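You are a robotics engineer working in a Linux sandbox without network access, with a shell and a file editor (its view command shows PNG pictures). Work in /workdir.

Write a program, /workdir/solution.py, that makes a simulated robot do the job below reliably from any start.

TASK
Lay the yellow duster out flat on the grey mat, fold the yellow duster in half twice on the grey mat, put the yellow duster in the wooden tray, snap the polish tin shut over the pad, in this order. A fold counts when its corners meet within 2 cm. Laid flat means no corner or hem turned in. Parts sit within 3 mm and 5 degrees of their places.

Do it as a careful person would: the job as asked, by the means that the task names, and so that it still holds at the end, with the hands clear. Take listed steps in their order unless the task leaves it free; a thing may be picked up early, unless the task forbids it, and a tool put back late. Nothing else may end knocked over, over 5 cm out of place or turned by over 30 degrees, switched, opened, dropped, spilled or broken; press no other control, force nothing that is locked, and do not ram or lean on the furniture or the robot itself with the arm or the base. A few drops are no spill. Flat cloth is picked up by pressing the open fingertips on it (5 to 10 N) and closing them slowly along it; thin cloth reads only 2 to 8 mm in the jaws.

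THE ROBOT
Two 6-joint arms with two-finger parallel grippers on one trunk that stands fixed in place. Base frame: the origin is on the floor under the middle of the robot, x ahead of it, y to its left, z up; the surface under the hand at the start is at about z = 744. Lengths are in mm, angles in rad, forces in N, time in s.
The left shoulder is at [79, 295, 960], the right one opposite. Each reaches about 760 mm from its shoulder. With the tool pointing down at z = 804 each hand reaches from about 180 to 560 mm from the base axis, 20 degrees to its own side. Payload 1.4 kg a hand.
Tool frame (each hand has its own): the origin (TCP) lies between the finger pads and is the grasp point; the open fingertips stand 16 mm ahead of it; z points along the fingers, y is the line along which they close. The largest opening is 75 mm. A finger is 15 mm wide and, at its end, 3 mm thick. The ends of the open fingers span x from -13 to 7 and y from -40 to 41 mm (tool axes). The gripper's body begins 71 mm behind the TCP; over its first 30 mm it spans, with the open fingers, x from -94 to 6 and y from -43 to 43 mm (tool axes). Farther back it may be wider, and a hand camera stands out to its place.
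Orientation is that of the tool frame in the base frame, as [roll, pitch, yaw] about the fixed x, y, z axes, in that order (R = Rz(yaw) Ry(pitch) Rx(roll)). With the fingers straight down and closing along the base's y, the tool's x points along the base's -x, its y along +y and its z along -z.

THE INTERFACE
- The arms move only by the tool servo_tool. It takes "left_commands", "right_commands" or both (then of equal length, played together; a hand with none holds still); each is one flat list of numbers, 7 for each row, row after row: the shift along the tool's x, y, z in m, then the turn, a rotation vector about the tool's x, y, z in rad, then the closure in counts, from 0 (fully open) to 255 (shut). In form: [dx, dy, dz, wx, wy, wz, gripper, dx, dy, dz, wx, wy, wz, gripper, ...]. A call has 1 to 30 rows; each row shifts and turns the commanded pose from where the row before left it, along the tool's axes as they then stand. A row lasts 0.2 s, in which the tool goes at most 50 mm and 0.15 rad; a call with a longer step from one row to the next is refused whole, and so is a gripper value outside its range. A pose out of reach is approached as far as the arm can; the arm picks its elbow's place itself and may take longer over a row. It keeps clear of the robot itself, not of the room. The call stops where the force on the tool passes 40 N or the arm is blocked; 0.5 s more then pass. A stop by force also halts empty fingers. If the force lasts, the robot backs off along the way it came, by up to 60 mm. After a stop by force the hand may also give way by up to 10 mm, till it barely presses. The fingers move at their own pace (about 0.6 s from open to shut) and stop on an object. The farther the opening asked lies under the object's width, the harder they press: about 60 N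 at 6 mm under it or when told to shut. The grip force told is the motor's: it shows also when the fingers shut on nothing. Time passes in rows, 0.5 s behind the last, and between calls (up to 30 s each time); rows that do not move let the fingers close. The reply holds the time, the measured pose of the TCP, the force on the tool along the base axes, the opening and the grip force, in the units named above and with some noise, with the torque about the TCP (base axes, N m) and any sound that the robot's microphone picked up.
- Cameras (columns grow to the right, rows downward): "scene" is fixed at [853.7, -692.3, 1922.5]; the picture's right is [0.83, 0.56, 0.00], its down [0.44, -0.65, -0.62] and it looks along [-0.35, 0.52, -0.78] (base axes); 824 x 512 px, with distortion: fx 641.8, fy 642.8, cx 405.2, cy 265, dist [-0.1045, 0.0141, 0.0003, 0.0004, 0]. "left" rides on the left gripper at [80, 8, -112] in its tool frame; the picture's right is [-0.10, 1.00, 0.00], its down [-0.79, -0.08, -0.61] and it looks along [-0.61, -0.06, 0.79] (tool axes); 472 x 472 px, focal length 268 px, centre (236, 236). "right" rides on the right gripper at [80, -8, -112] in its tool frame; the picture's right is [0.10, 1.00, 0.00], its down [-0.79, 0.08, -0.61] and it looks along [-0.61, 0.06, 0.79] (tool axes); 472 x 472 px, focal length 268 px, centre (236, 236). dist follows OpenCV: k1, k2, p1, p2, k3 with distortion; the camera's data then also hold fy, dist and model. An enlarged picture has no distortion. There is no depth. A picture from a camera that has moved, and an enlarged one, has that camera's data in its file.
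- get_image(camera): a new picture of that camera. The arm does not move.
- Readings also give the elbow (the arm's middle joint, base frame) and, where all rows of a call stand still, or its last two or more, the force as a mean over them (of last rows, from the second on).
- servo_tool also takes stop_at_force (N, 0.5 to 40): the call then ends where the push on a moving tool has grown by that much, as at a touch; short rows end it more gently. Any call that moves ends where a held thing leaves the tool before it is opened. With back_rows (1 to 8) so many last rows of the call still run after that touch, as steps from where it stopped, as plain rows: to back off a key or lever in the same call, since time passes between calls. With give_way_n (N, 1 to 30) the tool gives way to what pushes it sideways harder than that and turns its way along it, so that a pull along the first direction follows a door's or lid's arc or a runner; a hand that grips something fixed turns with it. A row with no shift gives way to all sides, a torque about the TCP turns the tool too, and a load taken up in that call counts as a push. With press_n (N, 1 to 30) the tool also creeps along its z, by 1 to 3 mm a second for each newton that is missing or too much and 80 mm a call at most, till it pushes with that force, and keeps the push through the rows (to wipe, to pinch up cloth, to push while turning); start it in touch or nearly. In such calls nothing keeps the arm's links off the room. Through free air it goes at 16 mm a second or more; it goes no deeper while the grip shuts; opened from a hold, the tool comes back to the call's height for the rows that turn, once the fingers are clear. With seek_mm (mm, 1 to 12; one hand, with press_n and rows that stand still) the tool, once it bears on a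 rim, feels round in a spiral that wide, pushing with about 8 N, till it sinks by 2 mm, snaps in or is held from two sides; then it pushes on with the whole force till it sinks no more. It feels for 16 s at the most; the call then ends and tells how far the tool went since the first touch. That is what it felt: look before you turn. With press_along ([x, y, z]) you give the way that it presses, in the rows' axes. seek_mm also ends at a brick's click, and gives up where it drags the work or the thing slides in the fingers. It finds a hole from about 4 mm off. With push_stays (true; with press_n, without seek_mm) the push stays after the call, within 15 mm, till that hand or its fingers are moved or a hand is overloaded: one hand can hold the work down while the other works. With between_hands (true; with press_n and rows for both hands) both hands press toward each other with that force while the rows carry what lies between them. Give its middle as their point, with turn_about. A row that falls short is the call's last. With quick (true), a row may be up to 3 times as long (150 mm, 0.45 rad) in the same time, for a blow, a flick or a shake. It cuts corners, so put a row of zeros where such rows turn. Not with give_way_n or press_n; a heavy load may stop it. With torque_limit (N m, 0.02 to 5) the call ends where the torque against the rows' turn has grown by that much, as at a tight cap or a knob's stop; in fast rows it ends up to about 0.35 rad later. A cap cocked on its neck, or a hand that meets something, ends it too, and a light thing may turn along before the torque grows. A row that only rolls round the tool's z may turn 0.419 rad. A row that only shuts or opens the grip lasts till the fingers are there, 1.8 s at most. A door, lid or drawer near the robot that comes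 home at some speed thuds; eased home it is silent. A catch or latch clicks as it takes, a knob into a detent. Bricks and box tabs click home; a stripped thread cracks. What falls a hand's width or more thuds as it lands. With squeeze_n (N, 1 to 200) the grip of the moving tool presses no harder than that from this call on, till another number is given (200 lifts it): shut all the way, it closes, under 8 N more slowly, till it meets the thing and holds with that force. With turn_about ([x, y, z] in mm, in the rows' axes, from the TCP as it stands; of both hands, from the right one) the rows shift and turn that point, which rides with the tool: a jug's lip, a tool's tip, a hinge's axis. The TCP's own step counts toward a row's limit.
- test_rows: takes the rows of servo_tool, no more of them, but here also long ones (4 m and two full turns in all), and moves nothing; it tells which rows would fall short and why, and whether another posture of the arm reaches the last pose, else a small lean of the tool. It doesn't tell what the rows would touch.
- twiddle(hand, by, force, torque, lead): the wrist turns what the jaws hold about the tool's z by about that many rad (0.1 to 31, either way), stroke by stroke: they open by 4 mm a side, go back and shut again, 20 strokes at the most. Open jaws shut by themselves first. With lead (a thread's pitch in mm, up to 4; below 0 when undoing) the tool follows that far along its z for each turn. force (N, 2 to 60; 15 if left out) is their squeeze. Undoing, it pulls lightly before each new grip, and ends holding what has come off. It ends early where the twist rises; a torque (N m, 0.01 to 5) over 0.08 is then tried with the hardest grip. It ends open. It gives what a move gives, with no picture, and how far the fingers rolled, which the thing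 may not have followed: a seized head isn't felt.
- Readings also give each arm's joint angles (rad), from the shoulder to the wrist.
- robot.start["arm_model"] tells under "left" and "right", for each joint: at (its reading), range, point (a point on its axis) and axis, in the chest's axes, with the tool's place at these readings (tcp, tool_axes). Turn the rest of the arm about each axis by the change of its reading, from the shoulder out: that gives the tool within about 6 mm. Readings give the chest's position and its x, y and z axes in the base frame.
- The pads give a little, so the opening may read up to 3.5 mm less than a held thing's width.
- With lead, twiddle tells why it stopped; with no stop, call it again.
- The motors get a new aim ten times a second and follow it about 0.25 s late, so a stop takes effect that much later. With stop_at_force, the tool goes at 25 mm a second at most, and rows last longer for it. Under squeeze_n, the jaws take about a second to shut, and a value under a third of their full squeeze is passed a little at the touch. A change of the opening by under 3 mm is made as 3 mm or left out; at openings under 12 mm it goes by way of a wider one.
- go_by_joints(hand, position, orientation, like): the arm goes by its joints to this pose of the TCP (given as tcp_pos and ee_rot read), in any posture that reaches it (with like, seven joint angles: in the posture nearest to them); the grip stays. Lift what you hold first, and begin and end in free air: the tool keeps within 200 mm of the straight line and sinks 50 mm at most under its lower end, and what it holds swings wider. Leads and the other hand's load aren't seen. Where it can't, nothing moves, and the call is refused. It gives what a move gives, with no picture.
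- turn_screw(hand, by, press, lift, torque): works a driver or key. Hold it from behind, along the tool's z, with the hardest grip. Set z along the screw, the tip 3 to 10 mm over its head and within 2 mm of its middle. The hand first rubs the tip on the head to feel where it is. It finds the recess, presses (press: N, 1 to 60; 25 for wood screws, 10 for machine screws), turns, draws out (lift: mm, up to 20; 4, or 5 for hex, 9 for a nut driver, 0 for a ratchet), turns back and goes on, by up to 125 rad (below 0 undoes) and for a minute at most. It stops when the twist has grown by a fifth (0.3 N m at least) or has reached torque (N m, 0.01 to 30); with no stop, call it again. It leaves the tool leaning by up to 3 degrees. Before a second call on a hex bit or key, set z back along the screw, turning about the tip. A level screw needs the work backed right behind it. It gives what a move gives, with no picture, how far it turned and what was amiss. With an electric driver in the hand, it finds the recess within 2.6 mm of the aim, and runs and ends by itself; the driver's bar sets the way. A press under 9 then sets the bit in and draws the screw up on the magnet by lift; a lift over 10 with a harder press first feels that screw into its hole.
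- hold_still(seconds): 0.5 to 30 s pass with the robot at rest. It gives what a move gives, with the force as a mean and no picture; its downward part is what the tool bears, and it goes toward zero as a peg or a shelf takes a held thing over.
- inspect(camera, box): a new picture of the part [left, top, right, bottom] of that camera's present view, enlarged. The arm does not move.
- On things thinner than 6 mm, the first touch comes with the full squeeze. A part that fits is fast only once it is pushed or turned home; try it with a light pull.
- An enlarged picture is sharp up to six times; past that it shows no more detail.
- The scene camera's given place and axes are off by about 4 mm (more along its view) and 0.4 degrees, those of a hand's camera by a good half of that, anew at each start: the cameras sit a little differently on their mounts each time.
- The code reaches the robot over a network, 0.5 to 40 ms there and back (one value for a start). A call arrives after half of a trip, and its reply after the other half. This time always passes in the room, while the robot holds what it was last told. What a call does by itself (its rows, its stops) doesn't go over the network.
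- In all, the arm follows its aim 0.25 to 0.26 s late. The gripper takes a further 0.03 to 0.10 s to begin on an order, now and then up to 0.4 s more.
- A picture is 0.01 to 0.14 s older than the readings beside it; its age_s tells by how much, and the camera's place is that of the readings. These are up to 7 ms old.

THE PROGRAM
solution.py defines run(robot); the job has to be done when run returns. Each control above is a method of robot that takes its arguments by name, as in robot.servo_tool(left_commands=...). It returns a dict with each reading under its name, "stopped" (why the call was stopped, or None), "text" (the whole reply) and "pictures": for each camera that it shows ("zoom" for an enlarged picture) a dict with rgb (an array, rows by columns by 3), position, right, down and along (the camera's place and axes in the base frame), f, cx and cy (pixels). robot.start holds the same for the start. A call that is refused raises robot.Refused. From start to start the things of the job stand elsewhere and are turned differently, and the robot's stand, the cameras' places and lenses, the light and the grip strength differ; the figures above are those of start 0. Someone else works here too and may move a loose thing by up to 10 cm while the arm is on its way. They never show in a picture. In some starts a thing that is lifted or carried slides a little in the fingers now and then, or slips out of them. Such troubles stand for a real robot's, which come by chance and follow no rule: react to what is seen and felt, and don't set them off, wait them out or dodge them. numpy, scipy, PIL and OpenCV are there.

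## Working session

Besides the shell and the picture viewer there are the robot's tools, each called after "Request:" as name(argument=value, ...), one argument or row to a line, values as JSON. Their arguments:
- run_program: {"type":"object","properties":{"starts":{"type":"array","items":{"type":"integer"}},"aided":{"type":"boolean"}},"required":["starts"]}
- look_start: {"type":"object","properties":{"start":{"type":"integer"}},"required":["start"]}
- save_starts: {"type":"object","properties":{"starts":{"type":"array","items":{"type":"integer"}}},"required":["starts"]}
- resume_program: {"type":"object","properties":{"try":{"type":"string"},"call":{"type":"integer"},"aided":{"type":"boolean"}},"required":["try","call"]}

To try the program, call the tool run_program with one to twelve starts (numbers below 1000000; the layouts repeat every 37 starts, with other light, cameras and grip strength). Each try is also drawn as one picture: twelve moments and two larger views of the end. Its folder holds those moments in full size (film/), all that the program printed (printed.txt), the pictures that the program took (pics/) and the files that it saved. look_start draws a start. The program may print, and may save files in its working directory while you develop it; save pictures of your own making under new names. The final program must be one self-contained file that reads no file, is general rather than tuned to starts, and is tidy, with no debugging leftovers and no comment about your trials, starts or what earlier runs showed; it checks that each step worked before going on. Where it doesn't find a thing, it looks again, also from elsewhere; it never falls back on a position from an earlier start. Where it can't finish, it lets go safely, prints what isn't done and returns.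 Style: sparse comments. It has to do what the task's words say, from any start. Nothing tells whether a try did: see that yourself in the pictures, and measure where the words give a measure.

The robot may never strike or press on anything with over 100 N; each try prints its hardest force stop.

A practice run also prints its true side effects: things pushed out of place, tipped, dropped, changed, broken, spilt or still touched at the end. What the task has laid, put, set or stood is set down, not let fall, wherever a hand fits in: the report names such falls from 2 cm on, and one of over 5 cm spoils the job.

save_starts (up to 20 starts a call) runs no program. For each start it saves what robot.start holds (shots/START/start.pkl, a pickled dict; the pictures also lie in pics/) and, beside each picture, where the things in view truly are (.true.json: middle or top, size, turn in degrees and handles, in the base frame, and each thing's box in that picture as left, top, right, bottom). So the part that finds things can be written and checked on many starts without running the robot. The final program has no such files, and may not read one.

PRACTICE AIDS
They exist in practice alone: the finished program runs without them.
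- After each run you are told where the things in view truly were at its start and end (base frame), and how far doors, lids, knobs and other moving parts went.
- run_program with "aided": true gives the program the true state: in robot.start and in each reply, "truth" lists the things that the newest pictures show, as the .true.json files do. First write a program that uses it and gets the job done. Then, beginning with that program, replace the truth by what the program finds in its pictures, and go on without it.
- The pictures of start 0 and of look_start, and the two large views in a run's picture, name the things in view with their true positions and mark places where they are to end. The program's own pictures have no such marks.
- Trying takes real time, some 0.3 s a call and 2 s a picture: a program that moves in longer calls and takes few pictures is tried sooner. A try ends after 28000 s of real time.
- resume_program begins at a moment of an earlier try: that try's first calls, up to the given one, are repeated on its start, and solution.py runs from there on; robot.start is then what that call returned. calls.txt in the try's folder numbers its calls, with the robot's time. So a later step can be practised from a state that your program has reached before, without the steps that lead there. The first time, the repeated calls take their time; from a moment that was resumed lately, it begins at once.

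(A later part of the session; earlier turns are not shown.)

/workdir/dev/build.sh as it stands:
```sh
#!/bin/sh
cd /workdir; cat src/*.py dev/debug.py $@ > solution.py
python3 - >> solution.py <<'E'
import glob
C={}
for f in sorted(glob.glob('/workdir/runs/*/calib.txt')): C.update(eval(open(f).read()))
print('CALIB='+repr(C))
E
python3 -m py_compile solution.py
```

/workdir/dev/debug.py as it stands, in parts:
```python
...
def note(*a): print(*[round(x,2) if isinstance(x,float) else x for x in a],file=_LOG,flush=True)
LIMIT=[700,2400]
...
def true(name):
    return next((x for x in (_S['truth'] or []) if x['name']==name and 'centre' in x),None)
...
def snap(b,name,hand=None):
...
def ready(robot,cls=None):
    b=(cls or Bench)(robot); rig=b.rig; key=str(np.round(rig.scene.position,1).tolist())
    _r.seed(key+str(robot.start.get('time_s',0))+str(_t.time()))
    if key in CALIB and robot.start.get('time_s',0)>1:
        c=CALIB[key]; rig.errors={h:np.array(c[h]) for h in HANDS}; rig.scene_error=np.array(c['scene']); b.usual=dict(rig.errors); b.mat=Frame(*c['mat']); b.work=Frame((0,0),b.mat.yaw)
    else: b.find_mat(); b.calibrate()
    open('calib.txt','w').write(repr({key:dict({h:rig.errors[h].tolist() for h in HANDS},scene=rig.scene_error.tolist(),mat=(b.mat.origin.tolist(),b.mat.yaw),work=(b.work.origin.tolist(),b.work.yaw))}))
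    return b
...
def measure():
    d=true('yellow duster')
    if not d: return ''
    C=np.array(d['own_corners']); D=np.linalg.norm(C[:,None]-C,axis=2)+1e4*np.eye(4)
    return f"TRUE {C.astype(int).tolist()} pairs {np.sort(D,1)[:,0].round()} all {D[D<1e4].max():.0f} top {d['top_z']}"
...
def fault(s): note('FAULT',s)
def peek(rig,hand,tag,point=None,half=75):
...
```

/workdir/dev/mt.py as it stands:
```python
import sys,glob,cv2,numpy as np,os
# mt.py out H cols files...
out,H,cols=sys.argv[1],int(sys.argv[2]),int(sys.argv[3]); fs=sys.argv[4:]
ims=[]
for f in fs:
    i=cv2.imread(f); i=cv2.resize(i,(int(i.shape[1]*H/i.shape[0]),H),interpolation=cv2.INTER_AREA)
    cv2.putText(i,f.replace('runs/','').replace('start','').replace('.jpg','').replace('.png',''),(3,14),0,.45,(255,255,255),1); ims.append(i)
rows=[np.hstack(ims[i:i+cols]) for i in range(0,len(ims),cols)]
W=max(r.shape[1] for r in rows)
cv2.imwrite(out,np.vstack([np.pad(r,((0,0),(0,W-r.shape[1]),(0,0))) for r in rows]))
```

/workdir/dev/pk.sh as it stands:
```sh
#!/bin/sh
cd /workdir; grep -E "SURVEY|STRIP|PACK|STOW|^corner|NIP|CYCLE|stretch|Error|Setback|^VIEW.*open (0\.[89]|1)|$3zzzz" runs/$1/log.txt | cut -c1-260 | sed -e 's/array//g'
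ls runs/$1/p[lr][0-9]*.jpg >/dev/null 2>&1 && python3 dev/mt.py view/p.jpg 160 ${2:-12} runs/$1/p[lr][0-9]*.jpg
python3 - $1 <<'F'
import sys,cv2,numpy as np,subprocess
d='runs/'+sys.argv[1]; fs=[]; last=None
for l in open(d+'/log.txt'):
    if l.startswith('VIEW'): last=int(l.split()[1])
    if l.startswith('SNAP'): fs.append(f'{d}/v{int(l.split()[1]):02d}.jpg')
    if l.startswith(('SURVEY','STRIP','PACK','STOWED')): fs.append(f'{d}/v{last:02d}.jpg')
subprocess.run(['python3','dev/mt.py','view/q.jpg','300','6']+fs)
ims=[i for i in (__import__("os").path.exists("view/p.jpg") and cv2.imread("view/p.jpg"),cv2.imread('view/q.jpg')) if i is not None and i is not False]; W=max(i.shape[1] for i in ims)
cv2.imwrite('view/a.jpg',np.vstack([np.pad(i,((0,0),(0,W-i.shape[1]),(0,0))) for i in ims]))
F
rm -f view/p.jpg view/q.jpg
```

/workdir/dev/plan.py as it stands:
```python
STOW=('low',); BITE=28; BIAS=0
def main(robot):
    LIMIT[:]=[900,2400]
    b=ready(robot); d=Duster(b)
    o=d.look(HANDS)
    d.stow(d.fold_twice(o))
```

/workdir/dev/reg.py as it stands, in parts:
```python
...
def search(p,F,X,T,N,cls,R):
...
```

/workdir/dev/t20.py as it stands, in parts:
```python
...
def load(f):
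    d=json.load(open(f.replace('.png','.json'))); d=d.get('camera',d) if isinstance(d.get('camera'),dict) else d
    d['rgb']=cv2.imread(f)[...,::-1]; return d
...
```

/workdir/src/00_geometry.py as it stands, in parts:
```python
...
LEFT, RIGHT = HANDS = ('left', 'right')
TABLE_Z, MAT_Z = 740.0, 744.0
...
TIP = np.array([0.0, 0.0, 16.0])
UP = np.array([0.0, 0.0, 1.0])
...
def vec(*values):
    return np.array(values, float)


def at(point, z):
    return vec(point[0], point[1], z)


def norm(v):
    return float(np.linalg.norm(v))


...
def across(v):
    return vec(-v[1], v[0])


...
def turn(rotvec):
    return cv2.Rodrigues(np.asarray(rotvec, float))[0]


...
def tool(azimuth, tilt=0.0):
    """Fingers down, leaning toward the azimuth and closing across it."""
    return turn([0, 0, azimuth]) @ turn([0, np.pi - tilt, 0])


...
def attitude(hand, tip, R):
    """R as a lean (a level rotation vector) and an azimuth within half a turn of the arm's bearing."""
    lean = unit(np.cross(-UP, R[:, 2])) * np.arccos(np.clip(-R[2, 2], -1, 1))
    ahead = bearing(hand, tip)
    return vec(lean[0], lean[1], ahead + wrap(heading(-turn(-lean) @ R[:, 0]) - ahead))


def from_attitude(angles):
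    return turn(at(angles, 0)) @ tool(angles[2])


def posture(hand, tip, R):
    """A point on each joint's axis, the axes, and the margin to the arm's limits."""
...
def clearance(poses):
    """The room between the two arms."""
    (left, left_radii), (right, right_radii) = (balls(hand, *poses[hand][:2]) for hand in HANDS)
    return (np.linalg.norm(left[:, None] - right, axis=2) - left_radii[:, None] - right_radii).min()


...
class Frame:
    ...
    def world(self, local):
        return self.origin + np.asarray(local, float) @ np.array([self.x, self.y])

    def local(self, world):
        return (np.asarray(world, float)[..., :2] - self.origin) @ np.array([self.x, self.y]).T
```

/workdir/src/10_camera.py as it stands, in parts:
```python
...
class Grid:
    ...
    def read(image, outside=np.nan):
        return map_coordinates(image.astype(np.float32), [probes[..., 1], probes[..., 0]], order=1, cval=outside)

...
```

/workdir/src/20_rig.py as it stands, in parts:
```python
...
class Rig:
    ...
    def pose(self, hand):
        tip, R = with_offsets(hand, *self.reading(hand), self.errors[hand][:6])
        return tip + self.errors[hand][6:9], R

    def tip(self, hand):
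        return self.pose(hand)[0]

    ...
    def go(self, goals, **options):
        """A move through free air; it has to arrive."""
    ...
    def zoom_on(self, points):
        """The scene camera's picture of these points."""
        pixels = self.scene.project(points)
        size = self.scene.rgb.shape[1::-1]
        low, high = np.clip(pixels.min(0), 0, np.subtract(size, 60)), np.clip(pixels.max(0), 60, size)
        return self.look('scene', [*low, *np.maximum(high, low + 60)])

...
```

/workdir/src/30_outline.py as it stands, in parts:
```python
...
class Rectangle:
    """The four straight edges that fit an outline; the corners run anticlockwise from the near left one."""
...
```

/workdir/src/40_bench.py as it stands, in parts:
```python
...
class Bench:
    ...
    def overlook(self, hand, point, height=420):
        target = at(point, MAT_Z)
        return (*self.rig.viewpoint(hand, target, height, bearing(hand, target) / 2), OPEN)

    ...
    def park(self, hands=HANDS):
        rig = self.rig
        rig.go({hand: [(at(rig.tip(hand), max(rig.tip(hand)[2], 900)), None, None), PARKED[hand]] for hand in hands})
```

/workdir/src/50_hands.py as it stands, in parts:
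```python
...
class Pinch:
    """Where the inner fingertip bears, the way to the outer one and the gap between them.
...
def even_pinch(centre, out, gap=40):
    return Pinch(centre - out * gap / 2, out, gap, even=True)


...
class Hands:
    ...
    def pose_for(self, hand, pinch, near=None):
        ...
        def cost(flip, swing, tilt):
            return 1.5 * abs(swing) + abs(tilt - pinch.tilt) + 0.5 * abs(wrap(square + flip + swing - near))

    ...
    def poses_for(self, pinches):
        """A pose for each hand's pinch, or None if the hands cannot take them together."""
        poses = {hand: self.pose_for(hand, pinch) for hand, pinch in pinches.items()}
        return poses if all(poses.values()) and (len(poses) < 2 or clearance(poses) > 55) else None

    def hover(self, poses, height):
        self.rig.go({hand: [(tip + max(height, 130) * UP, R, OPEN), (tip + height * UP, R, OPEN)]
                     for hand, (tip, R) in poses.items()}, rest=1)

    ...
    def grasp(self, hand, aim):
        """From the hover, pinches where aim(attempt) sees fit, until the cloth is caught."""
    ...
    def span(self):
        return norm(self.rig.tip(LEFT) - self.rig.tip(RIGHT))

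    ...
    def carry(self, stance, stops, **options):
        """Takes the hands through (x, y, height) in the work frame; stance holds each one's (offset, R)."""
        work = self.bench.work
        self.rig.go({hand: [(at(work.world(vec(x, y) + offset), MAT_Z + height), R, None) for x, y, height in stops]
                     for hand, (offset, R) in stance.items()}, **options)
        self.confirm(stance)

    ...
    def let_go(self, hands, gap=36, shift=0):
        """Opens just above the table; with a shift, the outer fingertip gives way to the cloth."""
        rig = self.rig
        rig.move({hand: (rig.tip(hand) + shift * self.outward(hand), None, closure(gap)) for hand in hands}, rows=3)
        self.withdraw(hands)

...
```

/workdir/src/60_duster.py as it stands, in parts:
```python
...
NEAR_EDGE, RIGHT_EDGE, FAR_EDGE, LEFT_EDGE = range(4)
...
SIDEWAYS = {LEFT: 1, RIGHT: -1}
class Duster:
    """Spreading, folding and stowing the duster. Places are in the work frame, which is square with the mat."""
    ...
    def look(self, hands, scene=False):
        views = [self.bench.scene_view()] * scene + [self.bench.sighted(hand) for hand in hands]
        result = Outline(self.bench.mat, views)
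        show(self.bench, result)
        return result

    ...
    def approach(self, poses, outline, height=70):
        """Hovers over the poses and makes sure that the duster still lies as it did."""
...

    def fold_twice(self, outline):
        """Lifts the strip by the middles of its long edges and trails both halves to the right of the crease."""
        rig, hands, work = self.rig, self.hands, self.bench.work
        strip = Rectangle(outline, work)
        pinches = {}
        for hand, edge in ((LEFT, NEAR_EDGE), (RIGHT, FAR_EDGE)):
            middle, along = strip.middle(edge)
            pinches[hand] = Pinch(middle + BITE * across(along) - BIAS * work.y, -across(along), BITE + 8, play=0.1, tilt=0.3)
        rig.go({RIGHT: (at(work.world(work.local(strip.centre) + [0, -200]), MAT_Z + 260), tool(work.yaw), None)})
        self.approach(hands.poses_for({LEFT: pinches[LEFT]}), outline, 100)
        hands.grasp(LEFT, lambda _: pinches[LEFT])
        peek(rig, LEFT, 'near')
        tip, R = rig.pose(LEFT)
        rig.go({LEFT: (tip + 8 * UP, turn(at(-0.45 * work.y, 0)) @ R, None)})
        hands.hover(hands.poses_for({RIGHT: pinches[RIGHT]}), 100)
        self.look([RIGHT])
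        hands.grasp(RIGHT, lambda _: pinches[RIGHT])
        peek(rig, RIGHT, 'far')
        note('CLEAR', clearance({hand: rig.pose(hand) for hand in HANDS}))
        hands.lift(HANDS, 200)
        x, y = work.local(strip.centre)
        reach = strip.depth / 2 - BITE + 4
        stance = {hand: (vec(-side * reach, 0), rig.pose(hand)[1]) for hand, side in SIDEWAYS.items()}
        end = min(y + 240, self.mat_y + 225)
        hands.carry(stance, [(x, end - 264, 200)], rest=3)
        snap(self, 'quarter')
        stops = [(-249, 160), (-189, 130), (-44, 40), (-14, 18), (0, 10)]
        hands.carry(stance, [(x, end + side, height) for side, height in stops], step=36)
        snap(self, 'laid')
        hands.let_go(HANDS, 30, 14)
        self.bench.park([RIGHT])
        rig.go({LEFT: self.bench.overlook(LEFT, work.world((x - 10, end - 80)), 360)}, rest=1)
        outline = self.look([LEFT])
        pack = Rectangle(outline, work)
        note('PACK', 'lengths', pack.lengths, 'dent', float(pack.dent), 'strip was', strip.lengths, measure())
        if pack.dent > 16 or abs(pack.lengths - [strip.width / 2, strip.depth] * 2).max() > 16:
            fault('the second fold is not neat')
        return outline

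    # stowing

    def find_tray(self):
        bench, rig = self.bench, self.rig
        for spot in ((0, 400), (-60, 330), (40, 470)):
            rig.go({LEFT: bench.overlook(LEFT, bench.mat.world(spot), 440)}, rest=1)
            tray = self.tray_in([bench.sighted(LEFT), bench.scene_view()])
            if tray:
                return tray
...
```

View /workdir/runs/029_start0/film.png

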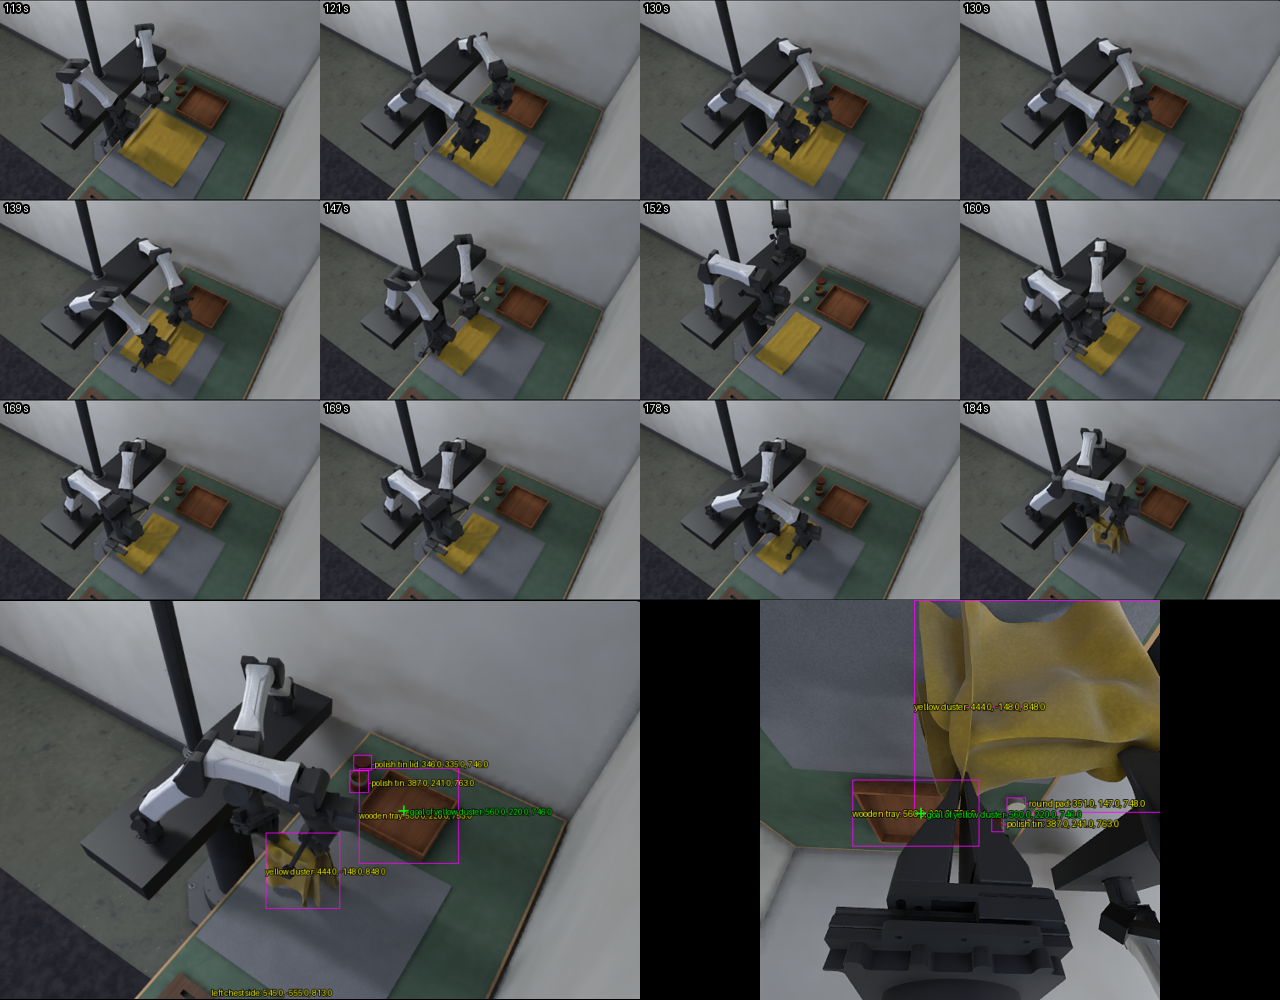

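```bash
cd /workdir && cat dev/lib.py && cat > dev/t21.py <<'E'
exec(open('dev/lib.py').read())
def RL(t,b,az=-90): return turn([0,-b,0])@tool(np.radians(az),t)
def RR(t,b=0,az=90): return turn([0,-b,0])@tool(np.radians(az),t)
for l,r in (((358,-163,907),(494,-151,916)),((359,-163,920),(493,-150,939))):
    print('stop',clearance({LEFT:(vec(*l)+RL(.3,.45)@TIP,RL(.3,.45)),RIGHT:(vec(*r)+RR(.3)@TIP,RR(.3))}))
for x,y in ((430,-150),(460,-167),(380,-30)):
  print('centre',x,y)
  for tl,bl,tr,br,azr in ((.3,.45,.3,0,90),(.6,.45,.3,0,90),(.6,.45,.6,0,90),(.6,0,.6,0,90),(.8,0,.6,0,90),(.8,.3,.6,0,90),(.8,0,.8,0,90),(.6,0,-.6,0,-90),(.6,.3,-.4,0,-90),(.6,.3,-.6,0,-90)):
    out=[]
    for dy,h in ((0,0),(0,100),(0,200),(60,130),(190,40),(240,10)):
        P={LEFT:(vec(x-62,y+dy,744+h),RL(tl,bl)),RIGHT:(vec(x+62,y+dy,744+h),RR(tr,br,azr))}
        out.append(f"{clearance(P):4.0f}({posture(LEFT,*P[LEFT])[2]:.2f},{posture(RIGHT,*P[RIGHT])[2]:.2f})")
    print(tl,bl,tr,br,azr,*out)
E
python3 dev/t21.py
```

```text
import glob,pickle,json,time,sys,os
for _f in sorted(glob.glob('/workdir/src/*.py')): exec(compile(open(_f).read(),_f,'exec'))
np.set_printoptions(linewidth=200,suppress=True,precision=1)
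def truth(s): return {x['name']+('_t' if 'top' in x else ''):x for x in json.load(open(f'/workdir/shots/{s}/pics/000_scene.true.json'))['things']}
def shot(s): return pickle.load(open(f'/workdir/shots/{s}/start.pkl','rb'))
stop 2.01824492396031
stop -0.9328675442626917
centre 430 -150
0.3 0.45 0.3 0 90   44(0.36,0.42)   31(0.29,0.31)   -3(0.11,0.09)   42(0.42,0.17)   44(0.62,-0.02)   44(0.66,-0.15)
0.6 0.45 0.3 0 90   44(0.42,0.42)   44(0.42,0.31)   30(0.42,0.09)   44(0.50,0.17)   44(0.62,-0.02)   44(0.49,-0.15)
0.6 0.45 0.6 0 90   53(0.42,0.50)   53(0.42,0.40)   53(0.42,0.20)   53(0.50,0.31)   53(0.62,0.21)   53(0.49,0.10)
0.6 0 0.6 0 90    3(0.37,0.50)    3(0.29,0.40)    3(0.10,0.20)    3(0.44,0.31)    3(0.89,0.21)    3(0.92,0.10)
0.8 0 0.6 0 90   16(0.56,0.50)   16(0.49,0.40)   16(0.32,0.20)   16(0.64,0.31)   16(0.85,0.21)   16(0.79,0.10)
0.8 0.3 0.6 0 90   45(0.52,0.50)   45(0.52,0.40)   45(0.52,0.20)   45(0.61,0.31)   45(0.64,0.21)   45(0.56,0.10)
0.8 0 0.8 0 90   30(0.56,0.53)   30(0.49,0.45)   30(0.32,0.26)   30(0.64,0.40)   30(0.85,0.34)   30(0.79,0.24)
0.6 0 -0.6 0 -90   26(0.37,0.46)   26(0.29,0.46)   26(0.10,0.31)   26(0.44,0.29)   26(0.89,-0.02)   26(0.92,-0.12)
0.6 0.3 -0.4 0 -90   54(0.47,0.39)   54(0.47,0.39)   54(0.32,0.25)   54(0.55,0.25)   54(0.75,-0.03)   54(0.62,-0.12)
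0.6 0.3 -0.6 0 -90   61(0.47,0.46)   61(0.47,0.46)   61(0.32,0.31)   61(0.55,0.29)   61(0.75,-0.02)   61(0.62,-0.12)
centre 460 -167
0.3 0.45 0.3 0 90   44(0.22,0.29)   15(0.15,0.19)  -32(-0.02,-0.12)   19(0.36,0.06)   42(0.65,-0.09)   44(0.75,-0.21)
0.6 0.45 0.3 0 90   44(0.46,0.29)   44(0.46,0.19)   -3(0.29,-0.12)   44(0.53,0.06)   44(0.77,-0.09)   44(0.64,-0.21)
0.6 0.45 0.6 0 90   53(0.46,0.36)   53(0.46,0.26)   39(0.29,0.07)   53(0.53,0.19)   53(0.77,0.11)   53(0.64,0.01)
0.6 0 0.6 0 90    3(0.21,0.36)    3(0.13,0.26)    3(-0.04,0.07)    3(0.29,0.19)    3(0.76,0.11)    3(0.88,0.01)
0.8 0 0.6 0 90   16(0.39,0.36)   16(0.33,0.26)   16(0.17,0.07)   16(0.48,0.19)   16(0.85,0.11)   16(0.80,0.01)
0.8 0.3 0.6 0 90   45(0.55,0.36)   45(0.54,0.26)   45(0.38,0.07)   45(0.64,0.19)   45(0.80,0.11)   45(0.70,0.01)
0.8 0 0.8 0 90   30(0.39,0.37)   30(0.33,0.30)   30(0.17,0.12)   30(0.48,0.26)   30(0.85,0.23)   30(0.80,0.15)
0.6 0 -0.6 0 -90   26(0.21,0.35)   26(0.13,0.31)   26(-0.04,0.16)   26(0.29,0.29)   26(0.76,0.04)   26(0.88,-0.06)
0.6 0.3 -0.4 0 -90   54(0.42,0.36)   54(0.35,0.29)   54(0.18,0.12)   54(0.53,0.24)   54(0.82,0.03)   54(0.77,-0.06)
0.6 0.3 -0.6 0 -90   61(0.42,0.35)   61(0.35,0.31)   61(0.18,0.16)   61(0.53,0.29)   61(0.82,0.04)   61(0.77,-0.06)
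centre 380 -30
0.3 0.45 0.3 0 90   44(0.39,0.41)   44(0.39,0.30)   38(0.39,0.10)   44(0.48,0.09)   44(0.34,-0.23)   44(0.21,-0.40)
0.6 0.45 0.3 0 90   44(0.48,0.41)   44(0.48,0.30)   44(0.48,0.10)   44(0.61,0.09)   44(0.21,-0.23)   44(0.17,-0.40)
0.6 0.45 0.6 0 90   53(0.48,0.60)   53(0.48,0.51)   53(0.48,0.30)   53(0.61,0.33)   53(0.21,0.06)   53(0.17,-0.10)
0.6 0 0.6 0 90    3(0.65,0.60)    3(0.65,0.51)    3(0.62,0.30)    3(0.78,0.33)    3(0.66,0.06)    3(0.60,-0.10)
0.8 0 0.6 0 90   16(0.72,0.60)   16(0.72,0.51)   16(0.72,0.30)   16(0.85,0.33)   16(0.62,0.06)   16(0.43,-0.10)
0.8 0.3 0.6 0 90   45(0.62,0.60)   45(0.62,0.51)   45(0.62,0.30)   45(0.61,0.33)   45(0.33,0.06)   45(0.36,-0.10)
0.8 0 0.8 0 90   30(0.72,0.71)   30(0.72,0.63)   30(0.72,0.43)   30(0.85,0.49)   30(0.62,0.24)   30(0.43,0.08)
0.6 0 -0.6 0 -90   26(0.65,0.10)   26(0.65,0.10)   26(0.62,0.10)   26(0.78,-0.05)   26(0.66,-0.30)   26(0.60,-0.38)
0.6 0.3 -0.4 0 -90   54(0.54,0.07)   54(0.54,0.07)   54(0.54,0.07)   54(0.67,-0.07)   54(0.36,-0.29)   54(0.32,-0.36)
0.6 0.3 -0.6 0 -90   61(0.54,0.10)   61(0.54,0.10)   61(0.54,0.10)   61(0.67,-0.05)   61(0.36,-0.30)   61(0.32,-0.38)
```

```bash
cd /workdir && sed -i 's/play=0.1, tilt=0.3)/play=0.1, tilt=0.55)/; s/end = min(y + 240, self.mat_y + 225)/end = min(50, self.mat_y + 225)/; s/hands.lift(HANDS, 200)\n        x, y/XX/' src/60_duster.py && sed -i 's/abs(tilt - pinch.tilt)/abs(tilt - pinch.tilt)/' src/50_hands.py && dev/build.sh dev/plan.py
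```

```text
(no output)
```

Request:
resume_program(
  try="028_start0",
  call=135,
  aided=true,
)

```text
start 0: the program ran to its end; ended at 222 s after 66 calls; force stops 0; side effects: none; picture: runs/030_start0/film.png
truly, at the start (base frame, mm): yellow duster middle [376.0, 24.0, 762.0], its own corners [[350.0, 71.0, 746.0], [274.0, -15.0, 731.0], [392.0, 24.0, 775.0], [497.0, 88.0, 741.0]], 29% lying open; grey mat top [545.0, -175.0, 744.0], turned -90.0 degrees; wooden tray top [560.0, 220.0, 746.0], turned -90.0 degrees; polish tin middle [387.0, 241.0, 763.0], turned -81.0 degrees; round pad middle [351.0, 147.0, 748.0], turned 101.0 degrees; polish tin lid middle [346.0, 335.0, 746.0], turned -28.0 degrees; wooden tray middle [560.0, 220.0, 755.0], turned -90.0 degrees
truly, at the end (base frame, mm): yellow duster middle [564.0, 231.0, 751.0], its own corners [[657.0, 176.0, 747.0], [655.0, 158.0, 747.0], [655.0, 142.0, 747.0], [651.0, 152.0, 750.0]], 26% lying open; grey mat top [545.0, -175.0, 744.0], turned -90.0 degrees; wooden tray top [560.0, 220.0, 746.0], turned -90.0 degrees; polish tin middle [387.0, 241.0, 763.0], turned -81.0 degrees; round pad middle [351.0, 147.0, 748.0], turned 101.0 degrees; polish tin lid middle [346.0, 335.0, 746.0], turned -28.0 degrees; wooden tray middle [560.0, 220.0, 755.0], turned -90.0 degrees; left chest side middle [545.0, -555.0, 813.0], turned -90.0 degrees; chest cover board middle [395.0, -615.0, 757.0], turned -90.0 degrees; chest partition middle [545.0, -615.0, 796.0], turned -90.0 degrees
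```

```bash
cd /workdir && dev/pk.sh 030_start0 12 "TRAY|FAULT|SNAP|CLEAR|PEEK|stopped|short|"
```

```text
NIP left => 8.2 at [ 365.2 -151.5] err [ 0.5 -1.7  4.2] att [-31.5   1.5 -92.7]
PEEK 3 left near [ 379.8 -158.3  747.7] 8.2 [-4.4  3.3  8.5] TRUE [[520, 20, 752], [522, 24, 745], [513, -332, 745], [513, -322, 747]] pairs [ 8.  8. 10. 10.] all 356 top 765.0
NIP right => 3.3 at [ 519.9 -150.6] err [-0.2  1.8 -1.5] att [31.5 -1.1 87.9]
PEEK 5 right far [ 507.5 -146.2  744. ] 3.3 [ 1.8 -1.1  8.4] TRUE [[519, 15, 752], [522, 20, 745], [529, -308, 745], [526, -300, 747]] pairs [9. 9. 9. 9.] all 328 top 768.0
CLEAR 57.53
  #33 servo_tool t=185.0 w=80 5  l[358, -179, 971] F[-1, 2, -1] g7.6 r[496, -187, 956] F[2, -1, 0] g3.0 left hand out of reach, approached as far as the arm can: row 1 (row 1: the arm would meet the other arm; short by 11.0 mm and 0.0 rad)
  #34 servo_tool t=185.8 w=82 4  l[358, -200, 971] F[0, 2, 0] g7.6 r[494, -222, 961] F[-1, 0, -1] g3.1 left hand out of reach, approached as far as the arm can: row 1 (row 1: the arm would meet the other arm; short by 17.0 mm and 0.0 rad)
SNAP 6 quarter corners [[519, -227, 812], [509, -234, 792], [520, -262, 808], [514, -260, 821]] open 0.13 top 960.0 [ 381.7 -198.3  945.4] [ 502.7 -216.6  943.4]
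SNAP 7 laid corners [[541, -69, 745], [536, -89, 745], [535, -116, 745], [531, -110, 747]] open 0.26 top 775.0 [377.7  45.7 758. ] [510.2  47.7 758.9]
PACK lengths [184.3 177.1 186.4 173.5] dent 6.31 strip was [356.5 176.6 352.6 172.6] TRUE [[541, -70, 745], [535, -90, 745], [534, -117, 745], [530, -111, 747]] pairs [21. 21.  7.  7.] all 48 top 771.0
TRAY [566.5 216.9] [238.9 239.9 238.  240.7] 4.98 {'name': 'wooden tray', 'centre': [560.0, 220.0, 755.0], 'size': [240.0, 240.0, 30.0], 'yaw': -90.0, 'tilt': 0, 'foot_top_z': [740.0, 770.0]}
NIP left => 7.5 at [454.2  48.2] err [-1.8 -1.4  1.9] att [ 0.3 -2.9  5.7]
SNAP 10 low corners [[541, -70, 745], [535, -90, 745], [533, -117, 745], [529, -110, 747]] open 0.24 top 802.0 [454.9  27.8 784.9] [ 332.2 -331.  1040. ]
TRAY [572.3 208.3] [255.5 212.3 257.3 247.2] 62.11 {'name': 'wooden tray', 'centre': [560.0, 220.0, 755.0], 'size': [240.0, 240.0, 30.0], 'yaw': -90.0, 'tilt': 0, 'foot_top_z': [740.0, 770.0]}
TRAY [564.2 217.6] [240.5 246.2 238.6 244.3] 8.8 {'name': 'wooden tray', 'centre': [560.0, 220.0, 755.0], 'size': [240.0, 240.0, 30.0], 'yaw': -90.0, 'tilt': 0, 'foot_top_z': [740.0, 770.0]}
STOWED lengths [184.4 185.1 183.9 183.6] dent 9.55 reach [-85.2 -92.6] [107.  108.3] TRUE [[657, 176, 747], [655, 158, 747], [655, 142, 747], [651, 152, 750]] pairs [18.  8. 11.  8.] all 34 top 776.0
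```

View /workdir/view/a.jpg

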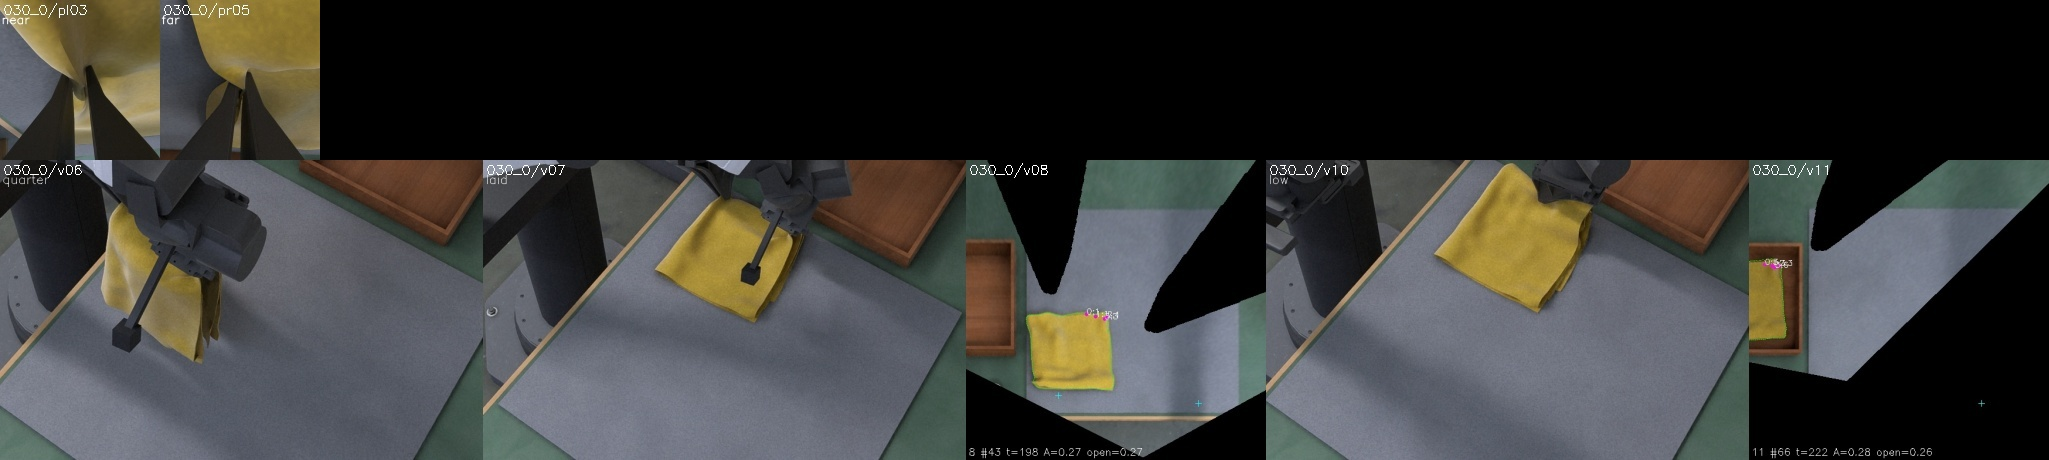

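```bash
cd /workdir && python3 - <<'E'
import json,glob,re,numpy as np
print([x for x in json.load(open('shots/0/pics/000_scene.true.json'))['things'] if 'duster' in x['name']])
rows=[]
for f in sorted(glob.glob('runs/*/log.txt')):
    last=None
    for l in open(f):
        m=re.search(r'corners (\[\[.*?\]\]) open ([\d.]+)',l)
        if m and m.group(1)!=last:
            last=m.group(1); C=np.array(eval(m.group(1)),float); o=float(m.group(2))
            s=np.linalg.norm(C-np.roll(C,-1,0),axis=1)
            if o>=0.9 or (s.max()>353): rows.append((f[5:-8],l.split()[0],o,s.round().tolist(),C[:,2].tolist()))
for r in rows: print(*r)
E
```

```text
[{'name': 'yellow duster', 'centre': [376.0, 24.0, 762.0], 'corners': [[481.0, -58.0, 758.0], [519.0, 92.0, 756.0], [355.0, 119.0, 752.0], [278.0, -29.0, 766.0]], 'top_z': 800.0, 'own_corners': [[350.0, 71.0, 746.0], [274.0, -15.0, 731.0], [392.0, 24.0, 775.0], [497.0, 88.0, 741.0]], 'lies_open': 0.29, 'box': [358, 254, 478, 340]}]
012_start0 VIEW 0.84 [327.0, 282.0, 355.0, 298.0] [747.0, 753.0, 745.0, 751.0]
014_start11 VIEW 0.61 [137.0, 307.0, 298.0, 355.0] [741.0, 750.0, 748.0, 745.0]
014_start11 SNAP 0.6 [136.0, 289.0, 275.0, 355.0] [741.0, 750.0, 757.0, 745.0]
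014_start11 VIEW 0.94 [350.0, 349.0, 283.0, 289.0] [746.0, 760.0, 744.0, 747.0]
014_start11 SNAP 0.92 [347.0, 347.0, 284.0, 288.0] [745.0, 760.0, 742.0, 747.0]
014_start11 SNAP 0.91 [346.0, 347.0, 284.0, 273.0] [746.0, 760.0, 743.0, 747.0]
014_start2 SNAP 0.72 [302.0, 232.0, 354.0, 217.0] [762.0, 751.0, 745.0, 745.0]
014_start2 SNAP 0.72 [295.0, 239.0, 356.0, 217.0] [762.0, 760.0, 745.0, 745.0]
014_start2 SNAP 0.15 [308.0, 255.0, 355.0, 267.0] [1144.0, 1135.0, 884.0, 877.0]
014_start2 SNAP 0.18 [293.0, 211.0, 353.0, 250.0] [1154.0, 1133.0, 934.0, 904.0]
014_start3 VIEW 0.78 [233.0, 324.0, 245.0, 354.0] [745.0, 760.0, 747.0, 745.0]
014_start3 VIEW 0.85 [277.0, 327.0, 248.0, 356.0] [745.0, 750.0, 770.0, 747.0]
014_start9 VIEW 0.81 [259.0, 354.0, 259.0, 338.0] [756.0, 749.0, 745.0, 760.0]
018_start0 VIEW 0.99 [347.0, 311.0, 349.0, 345.0] [749.0, 745.0, 745.0, 745.0]
018_start31 VIEW 0.48 [233.0, 157.0, 355.0, 166.0] [768.0, 776.0, 745.0, 756.0]
019_start0 VIEW 0.99 [347.0, 311.0, 349.0, 345.0] [749.0, 745.0, 745.0, 745.0]
019_start0 VIEW 0.98 [344.0, 305.0, 348.0, 344.0] [749.0, 745.0, 745.0, 745.0]
020_start0 VIEW 0.92 [327.0, 264.0, 335.0, 344.0] [749.0, 745.0, 736.0, 745.0]
020_start0 VIEW 0.91 [323.0, 274.0, 348.0, 347.0] [749.0, 745.0, 732.0, 745.0]
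023_start0 VIEW 0.66 [218.0, 355.0, 224.0, 321.0] [754.0, 745.0, 745.0, 749.0]
025_start0 VIEW 0.66 [194.0, 355.0, 223.0, 325.0] [753.0, 745.0, 745.0, 748.0]
025_start0 VIEW 0.97 [351.0, 350.0, 341.0, 344.0] [748.0, 745.0, 745.0, 745.0]
025_start0 VIEW 0.96 [350.0, 322.0, 345.0, 344.0] [748.0, 745.0, 745.0, 745.0]
025_start0 VIEW 0.94 [340.0, 334.0, 355.0, 346.0] [748.0, 745.0, 745.0, 745.0]
025_start0 VIEW 0.93 [346.0, 317.0, 354.0, 346.0] [748.0, 748.0, 746.0, 745.0]
025_start0 VIEW 0.91 [310.0, 308.0, 355.0, 347.0] [747.0, 746.0, 745.0, 745.0]
026_start0 VIEW 0.97 [351.0, 350.0, 341.0, 344.0] [748.0, 745.0, 745.0, 745.0]
026_start0 VIEW 0.94 [318.0, 354.0, 340.0, 349.0] [748.0, 745.0, 745.0, 745.0]
026_start0 SNAP 0.57 [141.0, 354.0, 108.0, 339.0] [747.0, 790.0, 796.0, 762.0]
026_start0 VIEW 0.57 [140.0, 353.0, 109.0, 339.0] [747.0, 790.0, 796.0, 762.0]
026_start0 VIEW 0.57 [141.0, 353.0, 108.0, 339.0] [747.0, 790.0, 796.0, 762.0]
027_start0 VIEW 0.65 [193.0, 354.0, 222.0, 326.0] [753.0, 745.0, 745.0, 748.0]
027_start0 VIEW 0.99 [354.0, 354.0, 348.0, 347.0] [748.0, 745.0, 745.0, 745.0]
027_start0 VIEW 0.96 [320.0, 356.0, 348.0, 350.0] [748.0, 745.0, 745.0, 745.0]
027_start0 VIEW 0.95 [354.0, 344.0, 354.0, 349.0] [748.0, 745.0, 745.0, 745.0]
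028_start0 VIEW 0.99 [354.0, 354.0, 348.0, 347.0] [748.0, 745.0, 745.0, 745.0]
028_start0 VIEW 0.96 [319.0, 360.0, 351.0, 352.0] [748.0, 745.0, 745.0, 745.0]
028_start0 SNAP 0.09 [16.0, 358.0, 15.0, 341.0] [789.0, 783.0, 789.0, 794.0]
028_start0 VIEW 0.51 [8.0, 359.0, 10.0, 345.0] [752.0, 745.0, 745.0, 747.0]
028_start0 SNAP 0.47 [31.0, 353.0, 14.0, 313.0] [751.0, 745.0, 745.0, 747.0]
028_start0 SNAP 0.27 [172.0, 353.0, 185.0, 12.0] [763.0, 745.0, 745.0, 767.0]
029_start0 VIEW 0.51 [8.0, 359.0, 10.0, 345.0] [752.0, 745.0, 745.0, 747.0]
029_start0 VIEW 0.49 [9.0, 356.0, 10.0, 341.0] [752.0, 745.0, 745.0, 747.0]
030_start0 VIEW 0.51 [8.0, 359.0, 10.0, 345.0] [752.0, 745.0, 745.0, 747.0]
030_start0 VIEW 0.49 [10.0, 357.0, 10.0, 341.0] [752.0, 745.0, 745.0, 747.0]
```

```bash
cd /workdir && python3 - <<'E'
p='src/60_duster.py'; s=open(p).read()
a=s.index("    def fold_twice"); b=s.index("    # stowing")
s=s[:a]+'''    def fold_twice(self, outline):
        """Lifts the strip by the middles of its long edges and trails both halves to the right of the crease."""
        rig, hands, work = self.rig, self.hands, self.bench.work
        strip = Rectangle(outline, work)
        pinches = {}
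        for hand, edge in ((LEFT, NEAR_EDGE), (RIGHT, FAR_EDGE)):
            middle, along = strip.middle(edge)
            pinches[hand] = Pinch(middle + BITE * across(along) - BIAS * work.y, -across(along), BITE + 8, play=0.1, tilt=TILT)
        if FAR == 'along': pinches[RIGHT] = even_pinch(middle + 7 * across(along), along, 44) #dev
        rig.go({RIGHT: (at(work.world(work.local(strip.centre) + [0, -200]), MAT_Z + 260), tool(work.yaw), None)})
        self.approach(hands.poses_for({LEFT: pinches[LEFT]}), outline, 100)
        hands.grasp(LEFT, lambda _: pinches[LEFT])
        held = {LEFT: from_attitude(vec(*work.world((-0.6, -0.4)), attitude(LEFT, *rig.pose(LEFT))[2]))}
        rig.go({LEFT: (rig.tip(LEFT) + 8 * UP, held[LEFT], None)})
        hands.hover(hands.poses_for({RIGHT: pinches[RIGHT]}), 100)
        self.look([RIGHT])
        hands.grasp(RIGHT, lambda _: pinches[RIGHT])
        peek(rig, RIGHT, 'far')
        held[RIGHT] = from_attitude(vec(*work.world((0.6, 0)), attitude(RIGHT, *rig.pose(RIGHT))[2]))
        x, y = work.local((rig.tip(LEFT) + rig.tip(RIGHT)) / 2)
        stance = {hand: (vec(-side * (hands.span() + TENSION) / 2, 0), held[hand]) for hand, side in SIDEWAYS.items()}
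        end = min(60, self.mat_y + 225)
        hands.carry(stance, [(x, y, 60), (x, y, 170), (x, end - 245, 180)], rest=3)
        note('CLEAR', clearance({hand: rig.pose(hand) for hand in HANDS}))
        snap(self, 'quarter')
        peek(rig, RIGHT, 'hang', half=130)
        stops = [(-235, 150), (-180, 120), (-44, 40), (-14, 18), (0, 10)]
        hands.carry(stance, [(x, end + side, height) for side, height in stops], step=36)
        peek(rig, RIGHT, 'laid', half=130)
        hands.let_go(HANDS, 30, 14)
        self.bench.park([RIGHT])
        rig.go({LEFT: self.bench.overlook(LEFT, work.world((x - 10, end - 80)), 360)}, rest=1)
        outline = self.look([LEFT])
        pack = Rectangle(outline, work)
        note('PACK', 'lengths', pack.lengths, 'dent', float(pack.dent), 'strip was', strip.lengths, measure())
        closeup(self, outline)
        if pack.dent > 16 or abs(pack.lengths - [strip.width / 2, strip.depth] * 2).max() > 16:
            fault('the second fold is not neat')
        return outline

'''+s[b:]
open(p,'w').write(s)
E
cat >> dev/debug.py <<'E'
def closeup(b,o):
    v=b.rig.zoom_on([at(p,750) for p in o.rim[::5]]); _S['img']+=1
    cv2.imwrite(f"v{_S['img']:02d}.jpg",v.rgb[...,::-1]); note('SNAP',_S['img'],'closeup')
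E
cat > dev/f2.sh <<'E'
#!/bin/sh
cd /workdir; cat > dev/plan.py <<F
STOW=('low',); BITE=28; BIAS=12; TILT=.55; TENSION=0; FAR='scoop'
$1
def main(robot):
    LIMIT[:]=[900,2400]
    b=ready(robot); d=Duster(b)
    d.fold_twice(d.look(HANDS))
F
dev/build.sh dev/plan.py
E
chmod +x dev/f2.sh; python3 - <<'E'
exec(open('/workdir/dev/lib.py').read())
print(attitude(LEFT,vec(380,-150,750),turn([0,-.45,0])@tool(-np.pi/2,.55)),attitude(RIGHT,vec(500,-150,750),tool(np.pi/2,.55)))
E
dev/f2.sh "BITE=20"
```

```text
[-0.6 -0.4 -1.7] [ 0.5 -0.   1.6]
```

Request:
resume_program(
  try="028_start0",
  call=135,
  aided=true,
)

```text
start 0: the program ran to its end; ended at 196 s after 40 calls; force stops 0; side effects: none; picture: runs/031_start0/film.png
truly, at the start (base frame, mm): yellow duster middle [376.0, 24.0, 762.0], its own corners [[350.0, 71.0, 746.0], [274.0, -15.0, 731.0], [392.0, 24.0, 775.0], [497.0, 88.0, 741.0]], 29% lying open; grey mat top [545.0, -175.0, 744.0], turned -90.0 degrees; wooden tray top [560.0, 220.0, 746.0], turned -90.0 degrees; polish tin middle [387.0, 241.0, 763.0], turned -81.0 degrees; round pad middle [351.0, 147.0, 748.0], turned 101.0 degrees; polish tin lid middle [346.0, 335.0, 746.0], turned -28.0 degrees; wooden tray middle [560.0, 220.0, 755.0], turned -90.0 degrees
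truly, at the end (base frame, mm): yellow duster middle [445.0, -23.0, 749.0], its own corners [[547.0, -69.0, 745.0], [545.0, -83.0, 747.0], [516.0, -123.0, 745.0], [522.0, -111.0, 745.0]], 27% lying open; grey mat top [545.0, -175.0, 744.0], turned -90.0 degrees; wooden tray top [560.0, 220.0, 746.0], turned -90.0 degrees; polish tin middle [387.0, 241.0, 763.0], turned -81.0 degrees; round pad middle [351.0, 147.0, 748.0], turned 101.0 degrees; polish tin lid middle [346.0, 335.0, 746.0], turned -28.0 degrees; left chest side middle [545.0, -555.0, 813.0], turned -90.0 degrees; wooden tray middle [560.0, 220.0, 755.0], turned -90.0 degrees; chest cover board middle [395.0, -615.0, 757.0], turned -90.0 degrees; chest partition middle [545.0, -615.0, 796.0], turned -90.0 degrees
```

```bash
cd /workdir && dev/f2.sh "FAR='along'; TILT=.3"
```

```text
(no output)
```

Request:
resume_program(
  try="028_start0",
  call=135,
  aided=true,
)

```text
start 0: the program ran to its end; ended at 193 s after 37 calls; force stops 0; side effects: none; picture: runs/032_start0/film.png
truly, at the start (base frame, mm): yellow duster middle [376.0, 24.0, 762.0], its own corners [[350.0, 71.0, 746.0], [274.0, -15.0, 731.0], [392.0, 24.0, 775.0], [497.0, 88.0, 741.0]], 29% lying open; grey mat top [545.0, -175.0, 744.0], turned -90.0 degrees; wooden tray top [560.0, 220.0, 746.0], turned -90.0 degrees; polish tin middle [387.0, 241.0, 763.0], turned -81.0 degrees; round pad middle [351.0, 147.0, 748.0], turned 101.0 degrees; polish tin lid middle [346.0, 335.0, 746.0], turned -28.0 degrees; wooden tray middle [560.0, 220.0, 755.0], turned -90.0 degrees
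truly, at the end (base frame, mm): yellow duster middle [422.0, -38.0, 754.0], its own corners [[543.0, -83.0, 747.0], [454.0, -94.0, 745.0], [439.0, -145.0, 750.0], [525.0, -99.0, 745.0]], 29% lying open; grey mat top [545.0, -175.0, 744.0], turned -90.0 degrees; wooden tray top [560.0, 220.0, 746.0], turned -90.0 degrees; polish tin middle [387.0, 241.0, 763.0], turned -81.0 degrees; round pad middle [351.0, 147.0, 748.0], turned 101.0 degrees; polish tin lid middle [346.0, 335.0, 746.0], turned -28.0 degrees; left chest side middle [545.0, -555.0, 813.0], turned -90.0 degrees; wooden tray middle [560.0, 220.0, 755.0], turned -90.0 degrees; chest cover board middle [395.0, -615.0, 757.0], turned -90.0 degrees; chest partition middle [545.0, -615.0, 796.0], turned -90.0 degrees
```

```bash
cd /workdir && for r in 031 032; do grep -E "NIP|PEEK|SNAP.*corners|PACK|CLEAR|short|Setback" runs/${r}_start0/log.txt | cut -c1-230; done; python3 dev/mt.py view/a.jpg 400 5 $(for r in 031 032; do ls runs/${r}_start0/pr[0-9]*.jpg; grep ^SNAP runs/${r}_start0/log.txt | awk -v r=$r '{printf "runs/%s_start0/v%02d.jpg\n",r,$2}'; done)
```

```text
NIP left => 1.9 at [ 361.1 -163.4] err [ 0.2 -2.9  4.8] att [-31.5   1.5 -92.7]
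NIP right => 2.0 at [ 523.9 -162.7] err [-1.2  2.1 -1.1] att [31.5 -1.1 87.9]
PEEK 4 right far [ 521.1 -155.8  745.6] 2.0 [ 3.5 -1.  10.4] TRUE [[515, 20, 752], [518, 25, 745], [522, -325, 745], [520, -316, 747]] pairs [9. 9. 9. 9.] all 350 top 762.0
CLEAR 35.13
SNAP 5 quarter corners [[537, -176, 776], [528, -204, 764], [495, -226, 758], [508, -264, 795]] open 0.15 top 930.0 [ 372.2 -196.3  920.2] [ 516.9 -199.   917.6]
PEEK 6 right hang [ 516.9 -199.   917.6] 2.0 [-0.9 -0.7 -0.7] TRUE [[537, -163, 776], [528, -203, 764], [494, -217, 757], [508, -263, 795]] pairs [43. 37. 37. 61.] all 106 top 930.0
PEEK 7 right laid [521.3  48.2 756.2] 1.9 [-3.2 -1.7  0.3] TRUE [[547, -69, 745], [545, -82, 747], [517, -123, 745], [523, -110, 745]] pairs [13. 13. 14. 14.] all 62 top 770.0
PACK lengths [173.7 196.2 186.8 173. ] dent 22.34 strip was [356.6 176.5 352.6 172.6] TRUE [[547, -69, 745], [545, -83, 747], [516, -123, 745], [522, -111, 745]] pairs [14. 14. 13. 13.] all 62 top 770.0
NIP left => 2.4 at [ 365.1 -163.5] err [-0.8  0.2  3. ] att [-20.    1.  -92.7]
NIP right => 2.0 at [ 521.8 -154.7] err [-0.4  1.1 -0.3] att [-0.1 -2.9 -2.1]
PEEK 4 right far [ 521.1 -153.7  743.8] 2.0 [ 1.9  0.8 10. ] TRUE [[520, 9, 751], [516, 23, 745], [513, -328, 745], [522, -305, 745]] pairs [16. 16. 25. 25.] all 351 top 766.0
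CLEAR 38.28
SNAP 5 quarter corners [[529, -166, 760], [455, -100, 745], [437, -229, 745], [484, -222, 763]] open 0.16 top 933.0 [ 382.5 -197.1  919.2] [ 518.8 -197.9  913.9]
PEEK 6 right hang [ 518.8 -197.9  913.9] 2.0 [2.8 0.5 0.1] TRUE [[529, -159, 761], [455, -100, 745], [437, -229, 745], [483, -216, 763]] pairs [73. 96. 51. 51.] all 130 top 933.0
PEEK 7 right laid [524.8  47.9 762.9] 2.0 [-3.6 -2.3  1.2] TRUE [[544, -83, 747], [454, -94, 745], [438, -147, 749], [527, -102, 745]] pairs [26. 56. 56. 26.] all 124 top 779.0
PACK lengths [178.9 215.7 230.3 163.5] dent 62.49 strip was [356.6 176.6 352.7 172.6] TRUE [[543, -83, 747], [454, -94, 745], [439, -145, 750], [525, -99, 745]] pairs [24. 53. 53. 24.] all 121 top 784.0
```

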